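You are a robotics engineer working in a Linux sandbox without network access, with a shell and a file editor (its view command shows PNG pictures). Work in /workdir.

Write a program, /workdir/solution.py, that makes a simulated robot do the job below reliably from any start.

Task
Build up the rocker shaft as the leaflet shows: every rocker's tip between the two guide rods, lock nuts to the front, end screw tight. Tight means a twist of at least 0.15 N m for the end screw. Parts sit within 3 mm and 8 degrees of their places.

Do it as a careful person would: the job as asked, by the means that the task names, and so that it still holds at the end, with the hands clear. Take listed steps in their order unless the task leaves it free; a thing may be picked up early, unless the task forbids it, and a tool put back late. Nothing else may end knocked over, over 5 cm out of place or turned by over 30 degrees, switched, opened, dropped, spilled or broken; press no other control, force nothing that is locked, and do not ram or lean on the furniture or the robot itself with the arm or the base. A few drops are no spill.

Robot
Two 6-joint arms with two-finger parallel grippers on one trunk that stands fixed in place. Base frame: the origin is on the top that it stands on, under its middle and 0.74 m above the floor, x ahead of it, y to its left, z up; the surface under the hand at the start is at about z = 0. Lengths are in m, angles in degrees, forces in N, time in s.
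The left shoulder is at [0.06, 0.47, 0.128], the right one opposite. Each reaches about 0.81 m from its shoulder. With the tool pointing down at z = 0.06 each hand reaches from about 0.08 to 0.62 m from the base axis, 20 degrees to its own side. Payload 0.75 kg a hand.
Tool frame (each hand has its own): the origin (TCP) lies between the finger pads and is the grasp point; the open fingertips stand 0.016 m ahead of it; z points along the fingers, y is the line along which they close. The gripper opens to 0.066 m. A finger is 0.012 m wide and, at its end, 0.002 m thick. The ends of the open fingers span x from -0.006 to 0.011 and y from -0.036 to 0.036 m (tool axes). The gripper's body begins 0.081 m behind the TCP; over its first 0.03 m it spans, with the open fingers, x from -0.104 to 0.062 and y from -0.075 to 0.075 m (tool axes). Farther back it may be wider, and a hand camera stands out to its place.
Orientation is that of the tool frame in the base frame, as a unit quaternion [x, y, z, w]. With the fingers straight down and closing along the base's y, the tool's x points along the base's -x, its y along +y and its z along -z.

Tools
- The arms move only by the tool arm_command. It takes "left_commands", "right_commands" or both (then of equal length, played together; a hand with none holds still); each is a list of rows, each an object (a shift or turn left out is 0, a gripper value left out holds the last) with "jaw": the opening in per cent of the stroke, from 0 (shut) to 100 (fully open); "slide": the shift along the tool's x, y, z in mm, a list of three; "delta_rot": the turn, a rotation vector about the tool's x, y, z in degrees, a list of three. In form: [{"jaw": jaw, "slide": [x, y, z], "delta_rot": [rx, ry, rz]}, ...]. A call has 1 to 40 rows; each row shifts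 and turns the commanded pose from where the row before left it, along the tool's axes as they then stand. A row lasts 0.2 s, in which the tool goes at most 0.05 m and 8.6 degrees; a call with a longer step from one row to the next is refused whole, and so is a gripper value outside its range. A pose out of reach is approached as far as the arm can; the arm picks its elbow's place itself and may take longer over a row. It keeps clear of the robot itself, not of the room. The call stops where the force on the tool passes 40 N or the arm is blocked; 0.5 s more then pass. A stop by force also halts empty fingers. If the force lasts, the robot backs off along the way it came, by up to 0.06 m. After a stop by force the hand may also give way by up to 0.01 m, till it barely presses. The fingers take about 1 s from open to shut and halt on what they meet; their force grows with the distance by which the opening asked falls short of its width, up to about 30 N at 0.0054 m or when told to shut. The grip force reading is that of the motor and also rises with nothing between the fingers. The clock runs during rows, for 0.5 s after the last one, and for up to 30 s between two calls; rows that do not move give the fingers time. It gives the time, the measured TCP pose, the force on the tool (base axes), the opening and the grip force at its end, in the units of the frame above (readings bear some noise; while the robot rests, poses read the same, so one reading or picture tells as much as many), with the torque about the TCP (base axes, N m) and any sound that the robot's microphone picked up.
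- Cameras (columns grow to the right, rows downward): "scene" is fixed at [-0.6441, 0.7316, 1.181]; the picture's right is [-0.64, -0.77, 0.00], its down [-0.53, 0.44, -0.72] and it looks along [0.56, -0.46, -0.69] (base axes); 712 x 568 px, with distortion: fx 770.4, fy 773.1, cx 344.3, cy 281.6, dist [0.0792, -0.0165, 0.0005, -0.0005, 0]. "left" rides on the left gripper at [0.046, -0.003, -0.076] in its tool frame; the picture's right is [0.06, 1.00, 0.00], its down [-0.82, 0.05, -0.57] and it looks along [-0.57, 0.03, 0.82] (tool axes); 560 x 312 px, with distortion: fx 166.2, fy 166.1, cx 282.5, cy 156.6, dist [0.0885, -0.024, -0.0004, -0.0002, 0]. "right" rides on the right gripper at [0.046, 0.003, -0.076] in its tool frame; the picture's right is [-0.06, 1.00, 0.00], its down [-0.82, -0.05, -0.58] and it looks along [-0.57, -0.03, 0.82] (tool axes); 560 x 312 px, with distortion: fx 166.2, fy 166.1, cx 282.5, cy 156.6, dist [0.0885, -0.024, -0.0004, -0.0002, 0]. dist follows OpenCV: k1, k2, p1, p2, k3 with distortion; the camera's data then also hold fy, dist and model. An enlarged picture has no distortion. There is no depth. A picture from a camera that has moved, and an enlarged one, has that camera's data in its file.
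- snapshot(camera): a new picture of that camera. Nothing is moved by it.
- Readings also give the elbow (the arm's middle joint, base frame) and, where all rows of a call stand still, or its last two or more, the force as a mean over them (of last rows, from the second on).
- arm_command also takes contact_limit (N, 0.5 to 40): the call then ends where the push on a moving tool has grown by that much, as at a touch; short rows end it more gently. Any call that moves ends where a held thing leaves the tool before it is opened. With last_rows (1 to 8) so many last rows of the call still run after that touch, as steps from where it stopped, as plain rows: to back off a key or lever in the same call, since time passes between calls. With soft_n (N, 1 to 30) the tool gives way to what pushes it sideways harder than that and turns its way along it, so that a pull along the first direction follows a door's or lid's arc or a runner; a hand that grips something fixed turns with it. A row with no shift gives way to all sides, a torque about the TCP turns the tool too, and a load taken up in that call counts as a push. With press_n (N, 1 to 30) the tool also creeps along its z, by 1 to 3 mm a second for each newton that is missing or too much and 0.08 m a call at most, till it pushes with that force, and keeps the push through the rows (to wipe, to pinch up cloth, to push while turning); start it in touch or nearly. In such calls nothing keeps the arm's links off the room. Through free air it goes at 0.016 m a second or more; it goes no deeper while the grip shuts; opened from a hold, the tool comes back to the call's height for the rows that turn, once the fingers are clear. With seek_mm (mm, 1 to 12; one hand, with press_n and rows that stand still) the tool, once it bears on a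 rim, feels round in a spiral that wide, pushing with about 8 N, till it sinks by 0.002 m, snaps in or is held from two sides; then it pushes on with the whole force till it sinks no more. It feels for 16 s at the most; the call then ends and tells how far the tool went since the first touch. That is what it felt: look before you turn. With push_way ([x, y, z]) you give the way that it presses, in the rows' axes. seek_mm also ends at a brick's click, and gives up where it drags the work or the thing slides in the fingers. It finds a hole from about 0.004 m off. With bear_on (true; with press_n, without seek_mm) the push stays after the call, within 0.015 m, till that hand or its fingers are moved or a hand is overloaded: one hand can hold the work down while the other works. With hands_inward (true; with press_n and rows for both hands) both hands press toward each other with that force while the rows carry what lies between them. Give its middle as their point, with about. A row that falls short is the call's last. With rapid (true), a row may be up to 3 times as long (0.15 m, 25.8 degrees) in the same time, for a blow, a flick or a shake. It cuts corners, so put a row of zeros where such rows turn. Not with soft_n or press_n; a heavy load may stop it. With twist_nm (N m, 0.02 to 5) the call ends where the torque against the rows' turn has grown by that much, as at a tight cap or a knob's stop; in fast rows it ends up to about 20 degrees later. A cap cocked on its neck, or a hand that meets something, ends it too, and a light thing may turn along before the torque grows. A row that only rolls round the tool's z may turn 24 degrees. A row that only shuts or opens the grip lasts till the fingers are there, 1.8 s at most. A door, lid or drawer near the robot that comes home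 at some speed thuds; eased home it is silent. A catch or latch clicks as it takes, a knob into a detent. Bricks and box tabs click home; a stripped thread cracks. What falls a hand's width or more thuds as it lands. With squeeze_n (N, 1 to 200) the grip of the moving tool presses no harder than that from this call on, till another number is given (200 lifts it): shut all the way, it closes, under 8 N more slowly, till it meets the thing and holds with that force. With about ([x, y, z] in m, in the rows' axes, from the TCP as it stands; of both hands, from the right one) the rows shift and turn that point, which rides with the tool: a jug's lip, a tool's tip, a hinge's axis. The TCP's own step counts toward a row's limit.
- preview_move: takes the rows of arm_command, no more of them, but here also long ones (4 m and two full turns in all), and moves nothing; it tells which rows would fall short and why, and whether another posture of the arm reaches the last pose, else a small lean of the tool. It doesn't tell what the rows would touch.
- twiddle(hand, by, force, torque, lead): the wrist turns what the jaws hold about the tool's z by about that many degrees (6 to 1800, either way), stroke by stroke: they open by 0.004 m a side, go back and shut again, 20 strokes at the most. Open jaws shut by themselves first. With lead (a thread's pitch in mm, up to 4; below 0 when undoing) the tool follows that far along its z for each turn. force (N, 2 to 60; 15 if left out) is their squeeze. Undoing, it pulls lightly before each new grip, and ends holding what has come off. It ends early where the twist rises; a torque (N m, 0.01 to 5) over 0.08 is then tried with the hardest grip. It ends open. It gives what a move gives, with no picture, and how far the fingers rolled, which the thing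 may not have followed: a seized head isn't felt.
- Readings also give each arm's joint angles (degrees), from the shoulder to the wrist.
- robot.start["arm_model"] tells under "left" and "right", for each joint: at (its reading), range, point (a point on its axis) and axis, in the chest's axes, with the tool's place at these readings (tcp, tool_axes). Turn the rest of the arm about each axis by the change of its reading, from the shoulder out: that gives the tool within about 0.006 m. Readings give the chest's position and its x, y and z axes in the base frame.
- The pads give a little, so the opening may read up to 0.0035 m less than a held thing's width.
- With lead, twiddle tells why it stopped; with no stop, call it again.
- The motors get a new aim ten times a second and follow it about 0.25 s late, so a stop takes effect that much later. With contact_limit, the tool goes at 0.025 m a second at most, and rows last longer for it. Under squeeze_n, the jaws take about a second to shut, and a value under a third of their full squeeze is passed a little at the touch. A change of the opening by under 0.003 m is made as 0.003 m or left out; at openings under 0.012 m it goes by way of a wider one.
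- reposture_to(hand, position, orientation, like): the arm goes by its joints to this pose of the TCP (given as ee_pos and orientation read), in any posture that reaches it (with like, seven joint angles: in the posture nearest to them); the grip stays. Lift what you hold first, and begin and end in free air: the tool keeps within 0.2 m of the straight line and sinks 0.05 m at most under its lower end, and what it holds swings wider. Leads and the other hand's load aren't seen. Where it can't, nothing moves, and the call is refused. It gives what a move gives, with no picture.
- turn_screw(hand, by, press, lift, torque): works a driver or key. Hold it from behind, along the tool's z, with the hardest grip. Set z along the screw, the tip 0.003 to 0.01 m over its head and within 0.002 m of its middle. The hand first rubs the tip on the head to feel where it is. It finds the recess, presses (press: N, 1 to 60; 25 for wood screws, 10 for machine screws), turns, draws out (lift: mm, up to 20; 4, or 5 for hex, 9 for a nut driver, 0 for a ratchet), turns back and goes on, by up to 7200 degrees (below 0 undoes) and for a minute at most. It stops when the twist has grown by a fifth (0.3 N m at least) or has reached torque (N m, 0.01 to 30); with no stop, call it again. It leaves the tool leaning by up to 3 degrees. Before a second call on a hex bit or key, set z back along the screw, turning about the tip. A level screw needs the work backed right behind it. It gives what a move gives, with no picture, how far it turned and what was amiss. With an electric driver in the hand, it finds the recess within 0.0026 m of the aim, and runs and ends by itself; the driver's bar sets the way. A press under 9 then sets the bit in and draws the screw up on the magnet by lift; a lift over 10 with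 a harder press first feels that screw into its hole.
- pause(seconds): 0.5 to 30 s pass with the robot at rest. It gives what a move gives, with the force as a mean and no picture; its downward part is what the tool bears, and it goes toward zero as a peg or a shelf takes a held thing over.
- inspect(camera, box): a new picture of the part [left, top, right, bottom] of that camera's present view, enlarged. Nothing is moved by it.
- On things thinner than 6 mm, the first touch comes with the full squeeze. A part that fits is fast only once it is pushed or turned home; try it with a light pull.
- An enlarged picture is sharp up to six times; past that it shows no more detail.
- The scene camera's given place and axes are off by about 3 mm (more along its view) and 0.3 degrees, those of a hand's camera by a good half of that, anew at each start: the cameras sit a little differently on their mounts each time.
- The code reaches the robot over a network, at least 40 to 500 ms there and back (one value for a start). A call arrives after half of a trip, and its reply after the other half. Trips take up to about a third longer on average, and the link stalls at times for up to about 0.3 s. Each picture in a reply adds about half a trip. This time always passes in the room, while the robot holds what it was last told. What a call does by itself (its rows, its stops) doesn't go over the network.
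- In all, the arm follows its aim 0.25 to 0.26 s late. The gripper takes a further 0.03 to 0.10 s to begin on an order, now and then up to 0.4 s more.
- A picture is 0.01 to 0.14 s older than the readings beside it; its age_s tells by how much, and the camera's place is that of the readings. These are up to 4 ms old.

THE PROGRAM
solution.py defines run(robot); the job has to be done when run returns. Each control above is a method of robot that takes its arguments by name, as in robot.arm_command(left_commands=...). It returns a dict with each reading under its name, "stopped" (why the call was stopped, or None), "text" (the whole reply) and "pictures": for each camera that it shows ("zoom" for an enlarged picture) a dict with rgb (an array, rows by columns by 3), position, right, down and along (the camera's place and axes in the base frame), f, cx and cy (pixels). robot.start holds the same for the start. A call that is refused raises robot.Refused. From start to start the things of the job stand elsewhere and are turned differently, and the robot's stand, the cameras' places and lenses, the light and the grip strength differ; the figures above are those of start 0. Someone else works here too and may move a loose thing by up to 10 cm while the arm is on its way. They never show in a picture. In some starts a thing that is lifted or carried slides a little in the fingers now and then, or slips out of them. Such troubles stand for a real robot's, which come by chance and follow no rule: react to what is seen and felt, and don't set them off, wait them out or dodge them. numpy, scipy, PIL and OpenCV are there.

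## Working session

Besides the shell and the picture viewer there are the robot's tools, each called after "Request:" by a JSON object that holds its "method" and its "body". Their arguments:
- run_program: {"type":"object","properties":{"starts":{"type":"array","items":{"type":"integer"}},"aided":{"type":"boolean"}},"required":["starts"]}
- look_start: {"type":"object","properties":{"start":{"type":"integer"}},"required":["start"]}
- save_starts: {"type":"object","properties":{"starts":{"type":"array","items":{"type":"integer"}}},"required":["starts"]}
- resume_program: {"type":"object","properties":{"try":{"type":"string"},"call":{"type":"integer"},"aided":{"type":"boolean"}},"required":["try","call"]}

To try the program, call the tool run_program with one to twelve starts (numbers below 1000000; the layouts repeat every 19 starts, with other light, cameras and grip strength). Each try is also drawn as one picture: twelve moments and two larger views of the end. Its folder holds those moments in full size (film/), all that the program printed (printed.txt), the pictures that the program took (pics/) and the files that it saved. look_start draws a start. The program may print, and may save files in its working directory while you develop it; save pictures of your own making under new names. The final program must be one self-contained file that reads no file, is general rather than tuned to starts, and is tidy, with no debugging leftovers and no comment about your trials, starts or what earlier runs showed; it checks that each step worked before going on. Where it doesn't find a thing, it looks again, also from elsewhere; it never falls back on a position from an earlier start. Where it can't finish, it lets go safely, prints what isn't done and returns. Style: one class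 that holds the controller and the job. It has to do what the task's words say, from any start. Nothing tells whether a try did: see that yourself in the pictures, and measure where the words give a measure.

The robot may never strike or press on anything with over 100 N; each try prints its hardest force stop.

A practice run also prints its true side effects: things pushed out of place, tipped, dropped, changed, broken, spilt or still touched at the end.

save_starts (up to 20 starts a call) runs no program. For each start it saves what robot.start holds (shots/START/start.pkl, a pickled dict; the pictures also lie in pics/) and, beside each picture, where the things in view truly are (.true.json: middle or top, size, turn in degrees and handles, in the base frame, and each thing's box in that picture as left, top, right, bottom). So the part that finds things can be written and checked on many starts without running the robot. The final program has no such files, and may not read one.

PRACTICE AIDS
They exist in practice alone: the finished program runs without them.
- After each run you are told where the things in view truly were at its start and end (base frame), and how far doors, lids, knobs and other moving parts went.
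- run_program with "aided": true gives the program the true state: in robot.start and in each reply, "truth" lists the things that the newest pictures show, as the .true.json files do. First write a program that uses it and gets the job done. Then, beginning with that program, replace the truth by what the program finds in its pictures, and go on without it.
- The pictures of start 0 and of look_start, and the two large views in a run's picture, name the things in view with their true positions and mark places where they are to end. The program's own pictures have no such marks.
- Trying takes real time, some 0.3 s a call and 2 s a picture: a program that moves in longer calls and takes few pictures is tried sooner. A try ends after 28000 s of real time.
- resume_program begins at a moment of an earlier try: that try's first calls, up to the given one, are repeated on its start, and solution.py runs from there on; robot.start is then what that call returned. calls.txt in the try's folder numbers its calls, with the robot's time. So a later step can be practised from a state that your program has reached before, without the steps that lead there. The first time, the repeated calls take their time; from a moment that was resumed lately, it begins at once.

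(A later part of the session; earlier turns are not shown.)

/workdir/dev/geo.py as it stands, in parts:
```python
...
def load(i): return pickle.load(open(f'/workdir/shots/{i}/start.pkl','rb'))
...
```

View /workdir/v/a.png

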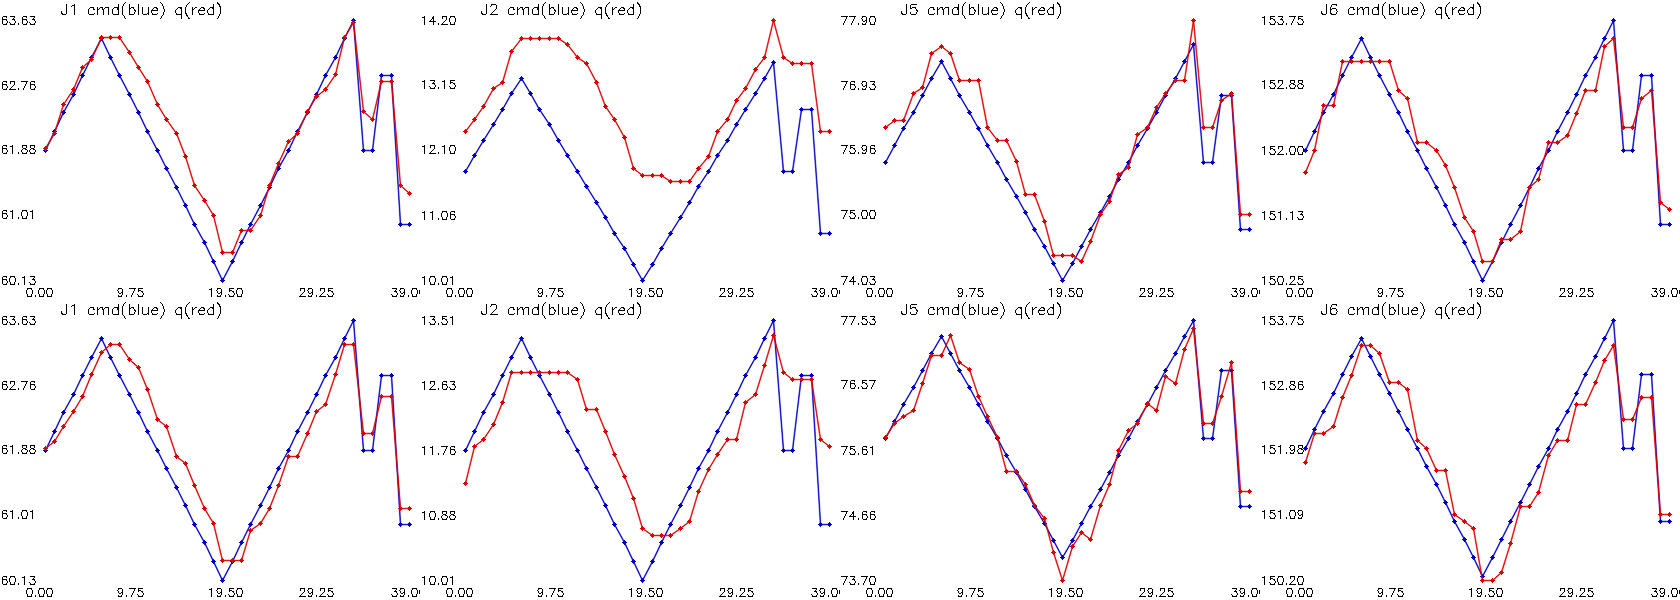

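```bash
cd /workdir && ls dev runs && cat dev/lib.py
```

```text
dev:
ba1.py
cal1.pkl
cal1.py
cal2.pkl
cal2.py
cal3.py
cal3left.pkl
cal3right.pkl
cal4.py
ef.py
geo.py
lib.py
mont.py
p1.py
plot.py
truth.json

runs:
002_start7
003_start7
004_start7
005_start7
006_start7
007_start7
008_start7
009_start7
import numpy as np, cv2, pickle, time
from scipy.spatial.transform import Rotation as Rot
np.set_printoptions(suppress=True, linewidth=200, precision=4)

def down(yaw=0., tilt=0., side=0.):
    """yaw 0: camera toward the robot; the hand's forward direction (-x tool) is at angle yaw; tilt leans the fingers forward"""
    return (Rot.from_euler('z', yaw, degrees=True) * Rot.from_euler('x', side, degrees=True) * Rot.from_euler('y', 180 - tilt, degrees=True)).as_matrix()

class Dev:
    def __init__(s, robot):
        s.robot = robot; s.r = robot.start; s.log = []; s.n = 0
        s.cmd = {h: s.pose(h) for h in ('left', 'right')}
    def pose(s, h):
        return np.array(s.r[h + '_ee_pos']), Rot.from_quat(s.r[h + '_orientation']).as_matrix()
    def rows(s, a, b, step=0.03, ang=6., jaw=None):
        (p, R), (q, S) = a, b
        w = Rot.from_matrix(R.T @ S).as_rotvec()
        n = max(1, int(np.ceil(max(np.linalg.norm(q - p) / step, np.degrees(np.linalg.norm(w)) / ang))))
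        out = []
        for i in range(n):
            Ri = R @ Rot.from_rotvec(w * i / n).as_matrix()
            row = {'slide': (Ri.T @ (q - p) / n * 1000).tolist(), 'delta_rot': np.degrees(w / n).tolist()}
            if jaw is not None: row['jaw'] = jaw
            out.append(row)
        return out
    def show(s, h, tag=''):
        p, R = s.pose(h); c, C = s.cmd[h]
        extra = [l for l in s.r['text'].split('\n') if not l.startswith(('left_', 'right_', 'chest', 'time_s', 'left joints allow', 'right joints allow'))]
        print(f"{tag} t={s.r['time_s']} {h} p={p} err_mm={np.round((p-c)*1000,1)} err_deg={np.round(np.degrees(Rot.from_matrix(R@C.T).as_rotvec()),1)} F={s.r[h+'_ft_force']} w={s.r[h+'_gripper_width']} g={s.r[h+'_gripper_force']} q={s.r[h+'_joint angles']}", s.r['stopped'] or '', ' | '.join(extra))
    def go(s, h, p, R=None, step=0.03, ang=6., jaw=None, hold=0, quiet=False, **kw):
        R = s.cmd[h][1] if R is None else R
        p = np.array(p, float)
        rows = s.rows(s.cmd[h], (p, R), step, ang, jaw) + [{}] * hold
        for k in range(0, len(rows), 40):
            s.r = s.robot.arm_command(**{h + '_commands': rows[k:k + 40]}, **kw)
        s.cmd[h] = (p, R)
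        if not quiet: s.show(h, 'go')
        return s.r
    def rel(s, h, d, **kw):
        return s.go(h, s.cmd[h][0] + np.array(d), **kw)
    def jaw(s, h, j, **kw):
        s.r = s.robot.arm_command(**{h + '_commands': [{'jaw': j}]}, **kw); s.show(h, 'jaw')
    def pic(s, cam, name, box=None):
        r = s.robot.snapshot(camera=cam) if box is None else s.robot.inspect(camera=cam, box=[int(b) for b in box])
        p = r['pictures'][cam if box is None else 'zoom']
        cv2.imwrite(name + '.png', p['rgb'][:, :, ::-1])
        pickle.dump({'cam': {k: v for k, v in p.items() if k != 'rgb'}, 'r': {k: v for k, v in s.r.items() if k != 'pictures'}, 'truth': r.get('truth')}, open(name + '.pkl', 'wb'))
        return p
    def look(s, h, X, name, half=47):
        """zoom on a point, by the read pose"""
        p0 = s.robot.start['pictures'][h]
        R0 = Rot.from_quat(s.robot.start[h + '_orientation']).as_matrix(); t0 = np.array(s.robot.start[h + '_ee_pos'])
        p, R = s.pose(h)
        if h != 'scene':
            X = R0 @ (R.T @ (np.array(X) - p)) + t0
        v = np.array([p0['right'], p0['down'], p0['along']]) @ (X - p0['position'])
        uv = cv2.projectPoints(v[None], np.zeros(3), np.zeros(3), np.array([[p0['f'], 0, p0['cx']], [0, p0['fy'], p0['cy']], [0, 0, 1]]), p0['dist'])[0].ravel()
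        hy = half * 312 / 560
        u = np.clip(uv[0], half, 560 - half); w = np.clip(uv[1], hy, 312 - hy)
        return s.pic(h, name, [u - half, w - hy, u + half, w + hy])

def fk(model, q, chest=np.array([0, 0, 0.128])):
    p = np.array(model['tcp']); R = np.array(model['tool_axes']).T
    for i in range(6, -1, -1):
        if i == 2: continue
        a = np.array(model['axis'][i]); o = np.array(model['point'][i])
        T = Rot.from_rotvec(a / np.linalg.norm(a) * np.radians(q[i] - model['at'][i])).as_matrix()
        p = o + T @ (p - o); R = T @ R
    return p + chest, Rot.from_matrix(R).as_matrix()

L1, L2, L3, OFF = np.hypot(0.3, 0.06), 0.3, 0.19974, np.degrees(np.arctan2(0.06, 0.3))
R0 = np.array([[0, 0, 1.], [0, 1, 0], [-1, 0, 0]])
LO = np.array([-60, -104, 2, -175, -105, -175.]); HI = np.array([76.3, 70, 178, 175, 126, 175.])
def rx(a): a = np.radians(a); c, s = np.cos(a), np.sin(a); return np.array([[1, 0, 0], [0, c, -s], [0, s, c]])
def ry(a): a = np.radians(a); c, s = np.cos(a), np.sin(a); return np.array([[c, 0, s], [0, 1, 0], [-s, 0, c]])
def rz(a): a = np.radians(a); c, s = np.cos(a), np.sin(a); return np.array([[c, -s, 0], [s, c, 0], [0, 0, 1]])
SG = {'left': -1, 'right': 1}
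def FK(h, q):
    s = SG[h]; A = rz(s * q[0]); p = np.array([0.06, -0.47 * s, 0.128])
    p = p + A @ ry(q[1] + OFF) @ [0, 0, L1]
    B = A @ ry(q[1] + q[2] - 90); p = p + B @ [L2, 0, 0]
    C = B @ rx(s * q[3]) @ ry(q[4]) @ rx(s * q[5])
    return p + C @ [L3, 0, 0], C @ R0
def IK(h, p, R, near=None):
    s = SG[h]; w = p - R[:, 2] * L3 - [0.06, -0.47 * s, 0.128]
    q1 = s * np.degrees(np.arctan2(w[1], w[0])); r = np.hypot(w[0], w[1]); D = np.hypot(r, w[2])
    if D > L1 + L2: return None
    a = np.degrees(np.arccos((L1**2 + D**2 - L2**2) / (2 * L1 * D))); b = np.degrees(np.arccos((L1**2 + L2**2 - D**2) / (2 * L1 * L2)))
    q2 = np.degrees(np.arctan2(r, w[2])) - a - OFF; q3 = 180 - b + OFF
    M = (rz(s * q1) @ ry(q2 + q3 - 90)).T @ R @ R0.T
    q5 = np.degrees(np.arccos(np.clip(M[0, 0], -1, 1)))
    q4 = np.degrees(np.arctan2(M[1, 0], -M[2, 0])); q6 = np.degrees(np.arctan2(M[0, 1], M[0, 2]))
    return np.array([q1, q2, q3, s * q4, q5, s * q6])
def top(heading, lean):
    """fingers point down and toward heading; lean>0: camera on the upper side"""
    return rz(heading + 180) @ ry(180 + lean)
def goq(d, h, q, jaw=None, rate=7., hold=1, quiet=False):
    q0 = IK(h, *d.cmd[h]); n = max(1, int(np.ceil(np.max(np.abs(q - q0) / [3, 3, 4, 5, 5, 6]) * 7 / rate)))
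    rows = []; a = d.cmd[h]
    for k in range(1, n + 1):
        b = FK(h, q0 + (q - q0) * k / n); rows += d.rows(a, b, 0.048, 8.4, jaw); a = b
    rows += [{}] * hold
    for k in range(0, len(rows), 40): d.r = d.robot.arm_command(**{h + '_commands': rows[k:k + 40]})
    d.cmd[h] = a
    if not quiet: d.show(h, 'goq')
def gop(d, h, p, R, **kw):
    q = IK(h, np.array(p, float), R)
    assert q is not None and (q > LO).all() and (q < HI).all(), (p, q)
    goq(d, h, q, **kw)
```

```bash
cd /workdir && cat dev/geo.py dev/ef.py dev/mont.py; cat dev/p1.py
```

```text
import numpy as np, cv2, json, pickle
np.set_printoptions(suppress=True, linewidth=200, precision=4)
def load(i): return pickle.load(open(f'/workdir/shots/{i}/start.pkl','rb'))
def KRt(p):
    K=np.array([[p['f'],0,p['cx']],[0,p.get('fy',p['f']),p['cy']],[0,0,1.]])
    R=np.array([p['right'],p['down'],p['along']],float); u,s,vt=np.linalg.svd(R); R=u@vt
    return K,R,np.array(p['position'],float),np.array(p.get('dist',np.zeros(5)),float)
def ray(p,uv):
    K,R,c,d=KRt(p)
    n=cv2.undistortPoints(np.array(uv,float).reshape(-1,1,2),K,d).reshape(-1,2)
    v=np.c_[n,np.ones(len(n))]@R
    return c,v/np.linalg.norm(v,axis=1)[:,None]
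def onz(p,uv,z):
    c,v=ray(p,uv); return c+v*((z-c[2])/v[:,2])[:,None]
def proj(p,X):
    K,R,c,d=KRt(p)
    return cv2.projectPoints((np.array(X,float).reshape(-1,3)-c)@R.T,np.zeros(3),np.zeros(3),K,d)[0].reshape(-1,2)
def tri(obs):
    A=np.zeros((3,3));b=np.zeros(3)
    for p,uv in obs:
        c,v=ray(p,uv);v=v[0];M=np.eye(3)-np.outer(v,v);A+=M;b+=M@c
    return np.linalg.solve(A,b)
def pic(run,name):
    import glob
    R=glob.glob(f'/workdir/runs/{run:03d}_*')[0]
    d=pickle.load(open(f'{R}/{name}.pkl','rb')); p=d['cam']; p['rgb']=cv2.imread(f'{R}/{name}.png')[:,:,::-1].copy(); p['r']=d.get('r'); p['truth']=d.get('truth')
    return p
def rect(p,c,yaw,ext,res):
    a=np.radians(yaw);u=np.array([np.cos(a),np.sin(a),0]);v=np.array([-u[1],u[0],0])
    xs=np.arange(ext[0],ext[1],res);ys=np.arange(ext[3],ext[2],-res)
    X,Y=np.meshgrid(xs,ys)
    uv=proj(p,np.array(c)+X.reshape(-1,1)*u+Y.reshape(-1,1)*v).reshape(*X.shape,2).astype(np.float32)
    return cv2.remap(p['rgb'][:,:,::-1].copy(),uv[...,0],uv[...,1],cv2.INTER_CUBIC)
import sys; sys.path.insert(0,'/workdir/dev')
from geo import *
from lib import FK,IK,rx,ry,rz,L1,L2,L3,OFF,R0,SG
from scipy.spatial.transform import Rotation as Rot
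from scipy.optimize import least_squares
def mirror(h): return np.array(h+[(x,-y) for x,y in h[::-1]])/1000
def circ(r,n=32): a=np.arange(n)*2*np.pi/n; return r*np.c_[np.cos(a),np.sin(a)]
ROCK=mirror([(44.5,2),(40,5.8),(4,15.3),(-3,15.3),(-28.5,7.6),(-33.4,3)])
PED=np.array([(19,27),(-19,27),(-19,4)]+[(15*np.cos(a),15*np.sin(a)) for a in np.radians(np.arange(210,331,20))]+[(19,4)])/1000
SH={'rocker':(ROCK,.016),'pedestal':(PED,.02),'sleeve':(circ(.013),.02),'collar':(circ(.014),.01),'cap':(circ(.014),.011)}
def dense(poly,step=0.002):
    P=[];T=[]
    for a,b in zip(poly,np.roll(poly,-1,0)):
        L=np.linalg.norm(b-a);n=max(1,int(round(L/step)))
        for k in range(n): P.append(a+(b-a)*(k+.5)/n);T.append((b-a)/L)
    return np.c_[P,np.zeros(len(P))],np.c_[T,np.zeros(len(P))]
def sil(poly,z0,z1,pose,c,step=0.002):
    P,T=dense(poly,step);R=rz(pose[2]);Pw=P@R.T+[pose[0],pose[1],0];Tw=T@R.T
    m=np.c_[Tw[:,1],-Tw[:,0],np.zeros(len(P))]
    P[:,2]=np.where(np.sum(m*(c-Pw),1)>0,z0+0.0005,z1-0.0005)
    return P,T
class View:
    def __init__(s,p):
        s.p=p;s.K,R,s.c0,s.d=KRt(p);s.R0=R.T;s.R=s.R0.copy();s.c=s.c0.copy()
        s.im=np.sqrt(cv2.GaussianBlur(p['rgb'].astype(np.float32),(0,0),0.6)+8)
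    def proj(s,X,R=None,c=None):
        v=(X-(s.c if c is None else c))@(s.R if R is None else R);z=np.maximum(v[:,2],1e-3);x=v[:,0]/z;y=v[:,1]/z
        r=np.minimum(x*x+y*y,3.2);k1,k2,p1,p2,_=s.d;g=1+k1*r+k2*r*r
        return np.c_[s.K[0,0]*(x*g+2*p1*x*y+p2*(r+2*x*x))+s.K[0,2],s.K[1,1]*(y*g+p1*(r+2*y*y)+2*p2*x*y)+s.K[1,2]]
    def edges(s,P,T,reach,mask=None):
        uv=s.proj(P);t=s.proj(P+1e-4*T)-uv;t/=np.linalg.norm(t,axis=1)[:,None]+1e-12;n=np.c_[t[:,1],-t[:,0]]
        o=np.arange(-reach-1,reach+1.01,0.5);G=(uv[:,None]+o[None,:,None]*n[:,None]).astype(np.float32)
        v=cv2.remap(s.im,G[...,0],G[...,1],cv2.INTER_LINEAR,borderMode=cv2.BORDER_REPLICATE)
        g=np.linalg.norm(v[:,2:]-v[:,:-2],axis=2);o=o[1:-1]
        k=np.argmax((g*np.exp(-.5*(o/reach)**2))[:,1:-1],1)+1;i=np.arange(len(k))
        a,b,c=g[i,k-1],g[i,k],g[i,k+1];off=o[k]+0.5*np.clip(0.5*(a-c)/np.minimum(a-2*b+c,-1e-6),-1,1)
        H,W=s.im.shape[:2];ok=(uv[:,0]>3)&(uv[:,0]<W-4)&(uv[:,1]>3)&(uv[:,1]<H-4)&(b>0.15)
        if mask is not None: ok&=mask[np.clip(uv[:,1].astype(int),0,H-1),np.clip(uv[:,0].astype(int),0,W-1)]==0
        return uv+off[:,None]*n,n,ok*np.minimum(b,1.0)
def fmask(p):
    m=np.zeros((312,560),np.uint8)
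    cv2.fillPoly(m,[np.array([(0,150),(70,150),(228,113),(238,135),(170,312),(0,312)]),np.array([(560,135),(480,135),(336,108),(333,135),(405,312),(560,312)])],1)
    return m
def parts_of(i):
    out=[]
    for t in json.load(open('/workdir/dev/truth.json'))[str(i)]:
        k=t['name'].split()[-1]
        if k not in SH: continue
        off={'rocker':(0.006,-0.001),'pedestal':(0,0.006)}.get(k,(0,0));c=np.array(t['centre'])-rz(t['yaw'])@[*off,0]
        out.append([k,np.array([c[0],c[1],t['yaw']])])
    return out
import sys,cv2,numpy as np,glob,os
def mont(files,cols,out='/workdir/v/a.png',scale=1.0):
    ims=[]
    for f in files:
        im=cv2.imread(f)
        if im is None: continue
        if scale!=1: im=cv2.resize(im,None,fx=scale,fy=scale,interpolation=cv2.INTER_AREA if scale<1 else cv2.INTER_CUBIC)
        cv2.putText(im,os.path.basename(f)[:-4],(3,14),0,0.5,(0,255,255)); ims.append(im)
    H=max(i.shape[0] for i in ims);W=max(i.shape[1] for i in ims)
    ims=[np.pad(i,((0,H-i.shape[0]),(0,W-i.shape[1]),(0,0))) for i in ims]
    while len(ims)%cols: ims.append(ims[0]*0)
    cv2.imwrite(out,np.vstack([np.hstack(ims[k:k+cols]) for k in range(0,len(ims),cols)]))
if __name__=='__main__':
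    R=sys.argv[1]; cols=int(sys.argv[2]); sc=float(sys.argv[3])
    if R=='-': R=sorted(glob.glob('/workdir/runs/*'))[-1]
    fs=[]
    for n in sys.argv[4:]: fs+=sorted(glob.glob(f'{R}/{n}.png'))
    mont(fs,cols,scale=sc)
def run(robot):
    d = Dev(robot); log = []
    def rec(h, tag):
        log.append((tag, h, IK(h, *d.cmd[h]), {k: v for k, v in d.r.items() if k not in ('pictures', 'truth', 'text')}))
    gop(d, 'left', [0.2, 0.25, 0.3], top(-90, 33))
    for h, p, R in (('right', [0.253, 0, 0.32], top(90, 33)), ('right', [0.2, -0.2, 0.1], top(90, 33)), ('left', [0.253, 0, 0.32], top(-90, 33))):
        if h == 'right': gop(d, h, [0.2, -0.2, 0.33], top(90, 33))
        gop(d, h, p, R, hold=3); q = IK(h, *d.cmd[h]); rec(h, 'a')
        for k in list(range(1, 7)) + list(range(5, -8, -1)) + list(range(-6, 8)) + [0, 0, 4, 4, -4, -4]:
            goq(d, h, q + 0.25 * k * np.array([1, 1, -1, 1, 1, 1]), hold=0, quiet=True); rec(h, k)
    pickle.dump(log, open('log.pkl', 'wb'))
    print('\n' * 1500)
```

View /workdir/start0/pics/000_scene.png

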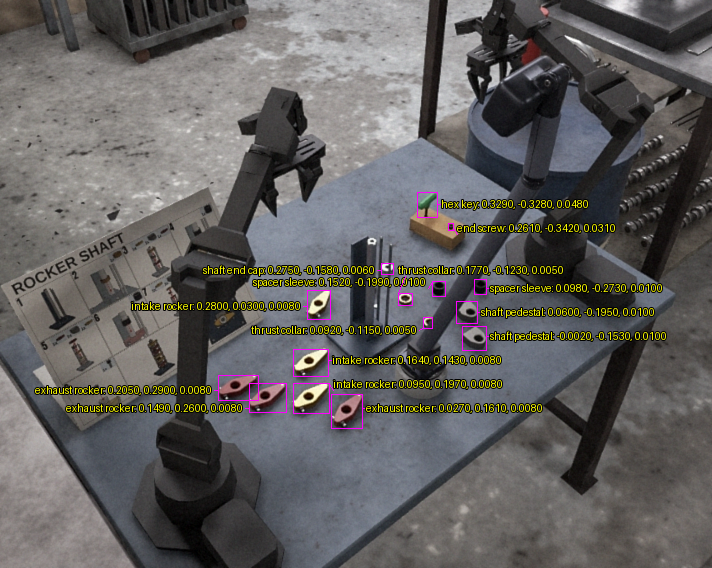

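```bash
cd /workdir && python3 -c "
import json
t=json.load(open('dev/truth.json'))
for x in t['7']: print(x)
"; cat dev/cal4.py; cat dev/ba1.py; ls runs/007_start7 runs/008_start7 | head -150 | tr '\n' ' '
```

```text
{'name': 'thrust collar', 'centre': [0.097, -0.033, 0.005], 'size': [0.028, 0.028, 0.01], 'yaw': -120.0, 'tilt': 0, 'foot_top_z': [0.0, 0.01]}
{'name': 'exhaust rocker', 'centre': [0.124, 0.127, 0.008], 'size': [0.078, 0.034, 0.016], 'yaw': -63.0, 'tilt': 0, 'foot_top_z': [0.0, 0.016]}
{'name': 'shaft pedestal', 'centre': [0.143, -0.201, 0.01], 'size': [0.038, 0.042, 0.02], 'yaw': -114.0, 'tilt': 0, 'foot_top_z': [0.0, 0.02]}
{'name': 'intake rocker', 'centre': [0.2, 0.155, 0.008], 'size': [0.078, 0.034, 0.016], 'yaw': -93.0, 'tilt': 0, 'foot_top_z': [0.0, 0.016]}
{'name': 'spacer sleeve', 'centre': [0.088, -0.121, 0.01], 'size': [0.026, 0.026, 0.02], 'yaw': -106.0, 'tilt': 0, 'foot_top_z': [0.0, 0.02]}
{'name': 'intake rocker', 'centre': [0.267, 0.147, 0.008], 'size': [0.078, 0.034, 0.016], 'yaw': -75.0, 'tilt': 0, 'foot_top_z': [0.0, 0.016]}
{'name': 'shaft pedestal', 'centre': [0.264, -0.183, 0.01], 'size': [0.038, 0.042, 0.02], 'yaw': -77.0, 'tilt': 0, 'foot_top_z': [0.0, 0.02], 'box': [435, -5, 473, 33]}
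{'name': 'exhaust rocker', 'centre': [0.211, 0.269, 0.008], 'size': [0.078, 0.034, 0.016], 'yaw': -80.0, 'tilt': 0, 'foot_top_z': [0.0, 0.016]}
{'name': 'spacer sleeve', 'centre': [0.167, -0.272, 0.01], 'size': [0.026, 0.026, 0.02], 'yaw': -98.0, 'tilt': 0, 'foot_top_z': [0.0, 0.02]}
{'name': 'exhaust rocker', 'centre': [0.334, 0.253, 0.008], 'size': [0.078, 0.034, 0.016], 'yaw': -87.0, 'tilt': 0, 'foot_top_z': [0.0, 0.016]}
{'name': 'shaft pedestal', 'centre': [0.431, -0.16, 0.01], 'size': [0.038, 0.042, 0.02], 'yaw': -104.0, 'tilt': 0, 'foot_top_z': [0.0, 0.02], 'box': [408, 97, 437, 120]}
{'name': 'intake rocker', 'centre': [0.342, 0.09, 0.008], 'size': [0.078, 0.034, 0.016], 'yaw': -79.0, 'tilt': 0, 'foot_top_z': [0.0, 0.016], 'box': [549, 38, 591, 70]}
{'name': 'thrust collar', 'centre': [0.368, -0.086, 0.005], 'size': [0.028, 0.028, 0.01], 'yaw': -73.0, 'tilt': 0, 'foot_top_z': [0.0, 0.01], 'box': [465, 66, 487, 82]}
{'name': 'shaft end cap', 'centre': [0.415, -0.227, 0.006], 'size': [0.028, 0.028, 0.011], 'yaw': -56.0, 'tilt': 0, 'foot_top_z': [0.0, 0.011], 'box': [386, 96, 401, 110]}
{'name': 'end screw', 'centre': [0.257, -0.327, 0.031], 'size': [0.013, 0.013, 0.026], 'yaw': -95.0, 'tilt': 0, 'foot_top_z': [0.018, 0.044], 'box': [368, 13, 379, 24]}
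{'name': 'hex key', 'centre': [0.327, -0.332, 0.048], 'size': [0.064, 0.016, 0.084], 'yaw': -95.0, 'tilt': 0, 'foot_top_z': [0.006, 0.09], 'box': [347, 65, 390, 80]}
from ef import *
exec(open('cal3.py').read().split("for h in('left'")[0])
def model(h,q,fr,x,M,t):
    g=grav(h,q)
    qq=q+x['off']+x['comp']*g+x['back']*np.tanh(fr/0.15)+x['gain']*(q-[55,0,100,20,60,150])/50
    s=SG[h];A=Rot.from_rotvec(np.radians(np.r_[x['btilt'],0])).as_matrix()@rz(s*qq[0]);p=np.array([0.06,-0.47*s,0.128])+x['base']/1000
    p=p+A@ry(qq[1]+OFF)@[0,0,L1+x['len'][0]/1000];B=A@ry(qq[1]+qq[2]-90);p=p+B@[L2+x['len'][1]/1000,0,0]
    C=B@rx(s*qq[3])@ry(qq[4])@rx(s*qq[5]);p=p+C@[L3,0,0];R=C@R0
    R2=R@Rot.from_rotvec(np.radians(x['mrot'])).as_matrix();p=p+R@x['mpos']/1000
    return p,R2
size=dict(off=6,comp=6,back=6,gain=6,btilt=2,base=3,len=2,mrot=3,mpos=3)
sig=dict(off=3,comp=1,back=1,gain=1,btilt=1,base=10,len=10,mrot=2,mpos=10)
for h in('left','right'):
  Q,TR,FR,M,t=pickle.load(open(f'cal3{h}.pkl','rb'))
  for use in(['off'],['off','mpos'],['off','mpos','mrot'],['off','base'],['off','base','mpos'],['off','comp','mpos'],['off','mpos','base','comp'],['off','mpos','base','back'],list(size)):
    def un(v):
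        x={k:np.zeros(n) for k,n in size.items()};i=0
        for k in use:x[k]=v[i:i+size[k]];i+=size[k]
        return x
    def res(v,raw=False):
        x=un(v);out=[]
        for q,(pt,Tt),fr in zip(Q,TR,FR):
            p,R=model(h,q,fr,x,M,t);w=Rot.from_matrix(R@Tt.T).as_rotvec();g=np.array([pt[0],pt[1],0])
            out.append(np.r_[(p-pt+np.cross(w,g-pt))*1000,np.degrees(w)])
        out=np.array(out)
        if raw:return out
        return np.r_[(out/[1,1,1,.3,.3,.2]).ravel(),np.concatenate([x[k]/sig[k] for k in use])]
    s=least_squares(res,np.zeros(sum(size[k] for k in use)),loss='soft_l1');o=res(s.x,True)
    print(h,'+'.join(use) if len(use)<6 else 'all','mad',(1.48*np.median(np.abs(o),0)).round(2),' '.join(f'{k}{un(s.x)[k].round(1)}' for k in use))
import sys; sys.path.insert(0,'dev')
from geo import *
from scipy.optimize import least_squares
from scipy.spatial.transform import Rotation as Rot
names='jx jy H bx0 bx1 by0 by1 hb rx ry hr fo fi fy hf px0 px1 py0 py1 hp'.split()
x0=dict(jx=.267,jy=0,H=.258,bx0=-.044,bx1=.044,by0=-.06,by1=.06,hb=.016,rx=.01,ry=-.04,hr=.24,fo=.035,fi=.031,fy=.02,hf=.24,px0=-.054,px1=.054,py0=-.07,py1=.07,hp=.012)
def pts(v):
    g=type('g',(),v)
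    P={'S':(0,0,g.H),'b01':(g.bx0,g.by1,g.hb),'b11':(g.bx1,g.by1,g.hb),'b00':(g.bx0,g.by0,g.hb),'b10':(g.bx1,g.by0,g.hb),
     'r0':(-g.rx,g.ry,g.hr),'r1':(g.rx,g.ry,g.hr),'fo1':(g.fo,g.fy,g.hf),'fo0':(g.fo,-g.fy,g.hf),'fi1':(g.fi,g.fy,g.hf),'fi0':(g.fi,-g.fy,g.hf),
     'p01':(g.px0,g.py1,g.hp),'p11':(g.px1,g.py1,g.hp),'p00':(g.px0,g.py0,g.hp),'p10':(g.px1,g.py0,g.hp)}
    P={k:np.array(p)+[g.jx,g.jy,0] for k,p in P.items()}
    P['c1']=np.array([.368,-.086,.01]);P['c0']=np.array([.097,-.033,.01])
    return P
z=json.load(open('runs/003_start7/pics/011_zoom.json'))
O=[(pic(7,'j0z'),(560,0),dict(b01=(707,74),b11=(914,57),S=(786,204),fo1=(969,89),fo0=(984,290),fi1=(948,93),fi0=(962,291),p01=(683,53),p11=(935,33))),
(pic(7,'j0b'),(1120,0),dict(b01=(1325,112),b11=(1433,104),b00=(1336,257),b10=(1444,249),S=(1365,181),r0=(1341,277),r1=(1411,272),fo1=(1462,121),fo0=(1470,226),p01=(1312,101),p11=(1443,92),p00=(1325,270),c1=(1536,281))),
(pic(7,'j1z'),(560,312),dict(b01=(749,379),b11=(914,365),b00=(768,599),b10=(931,585),S=(786,496),fo1=(975,377),fo0=(989,577),fi1=(954,379),fi0=(969,578))),
(pic(7,'j2z'),(1120,312),dict(S=(1335,509),b01=(1197,586),fo1=(1473,447),fo0=(1483,613))),
(pic(8,'j3z'),(1120,312),dict(r1=(1402,403),r0=(1527,396),S=(1482,492))),
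(pic(8,'j4z'),(0,624),dict(r0=(159,758),r1=(254,774),S=(201,798),fo1=(374,723),fi1=(357,720),fo0=(342,764),fi0=(327,757))),
(pic(7,'s1'),(712,0),dict(S=(1072,292),r0=(1170,307),fo1=(942,335),fo0=(1026,288))),
(z,(712,0),dict(b11=(933,441),b01=(1055,503),b00=(1176,402),r0=(1125,71),p11=(909,448),p00=(1198,406),c0=(1313,502)))]
def res(x,show=False):
    v=dict(zip(names,x));P=pts(v);out=[]
    for i,(p,off,ob) in enumerate(O):
        j=min(i,6);e=x[len(names)+6*j:][:6];q=dict(p);R=Rot.from_rotvec(e[:3]).as_matrix()
        for k in('right','down','along'):q[k]=R@np.array(p[k])
        q['position']=np.array(p['position'])+e[3:]
        r=proj(q,[P[k] for k in ob])-(np.array(list(ob.values()))-off)
        if show: print(np.degrees(e[:3]).round(1),(e[3:]*1000).round(1),np.abs(r).max().round(1))
        out+=list(r.ravel()); out+=list(e[:3]/(0.005 if i>5 else 0.05))+list(e[3:]/(0.003 if i>5 else 0.006))
    out.append((v['hp']-0.012)/0.002)
    return np.array(out)
s=least_squares(res,np.r_[[x0[k] for k in names],np.zeros(42)],x_scale=1e-3,loss='soft_l1')
res(s.x,True);print({k:round(float(v*1000),1) for k,v in zip(names,s.x)})
runs/007_start7: calls.txt film film.png g0.pkl g0.png j0.pkl j0.png j0b.pkl j0b.png j0z.pkl j0z.png j1.pkl j1.png j1z.pkl j1z.png j2.pkl j2.png j2z.pkl j2z.png j3.pkl j3.png j3z.pkl j3z.png p0.pkl p0.png p0z.pkl p0z.png p1.pkl p1.png p1z.pkl p1z.png p2.pkl p2.png p2z.pkl p2z.png p3.pkl p3.png p3z.pkl p3z.png pics printed.txt s1.pkl s1.png solution.py  runs/008_start7: calls.txt cl00.cmd cl00.pkl cl00.png cl01.cmd cl01.pkl cl01.png cl02.cmd cl02.pkl cl02.png cl03.cmd cl03.pkl cl03.png cl04.cmd cl04.pkl cl04.png cl05.cmd cl05.pkl cl05.png cl06.cmd cl06.pkl cl06.png cl07.cmd cl07.pkl cl07.png cl08.cmd cl08.pkl cl08.png cl09.cmd cl09.pkl cl09.png cl10.cmd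 cl10.pkl cl10.png cl11.cmd cl11.pkl cl11.png cl12.cmd cl12.pkl cl12.png cl13.cmd cl13.pkl cl13.png cl14.cmd cl14.pkl cl14.png cl15.cmd cl15.pkl cl15.png cl16.cmd cl16.pkl cl16.png cl17.cmd cl17.pkl cl17.png cl18.cmd cl18.pkl cl18.png cl19.cmd cl19.pkl cl19.png cl20.cmd cl20.pkl cl20.png cl21.cmd cl21.pkl cl21.png cr00.cmd cr00.pkl cr00.png cr01.cmd cr01.pkl cr01.png cr02.cmd cr02.pkl cr02.png cr03.cmd cr03.pkl cr03.png cr04.cmd cr04.pkl cr04.png cr05.cmd cr05.pkl cr05.png cr06.cmd cr06.pkl cr06.png cr07.cmd cr07.pkl cr07.png cr08.cmd cr08.pkl cr08.png cr09.cmd cr09.pkl cr09.png cr10.cmd cr10.pkl cr10.png cr11.cmd cr11.pkl cr11.png 
```

```bash
cd /workdir && python3 dev/mont.py runs/007_start7 3 1 j0 j0z j0b j1z j2z p0z p1z p2z g0
```

```text
(no output)
```

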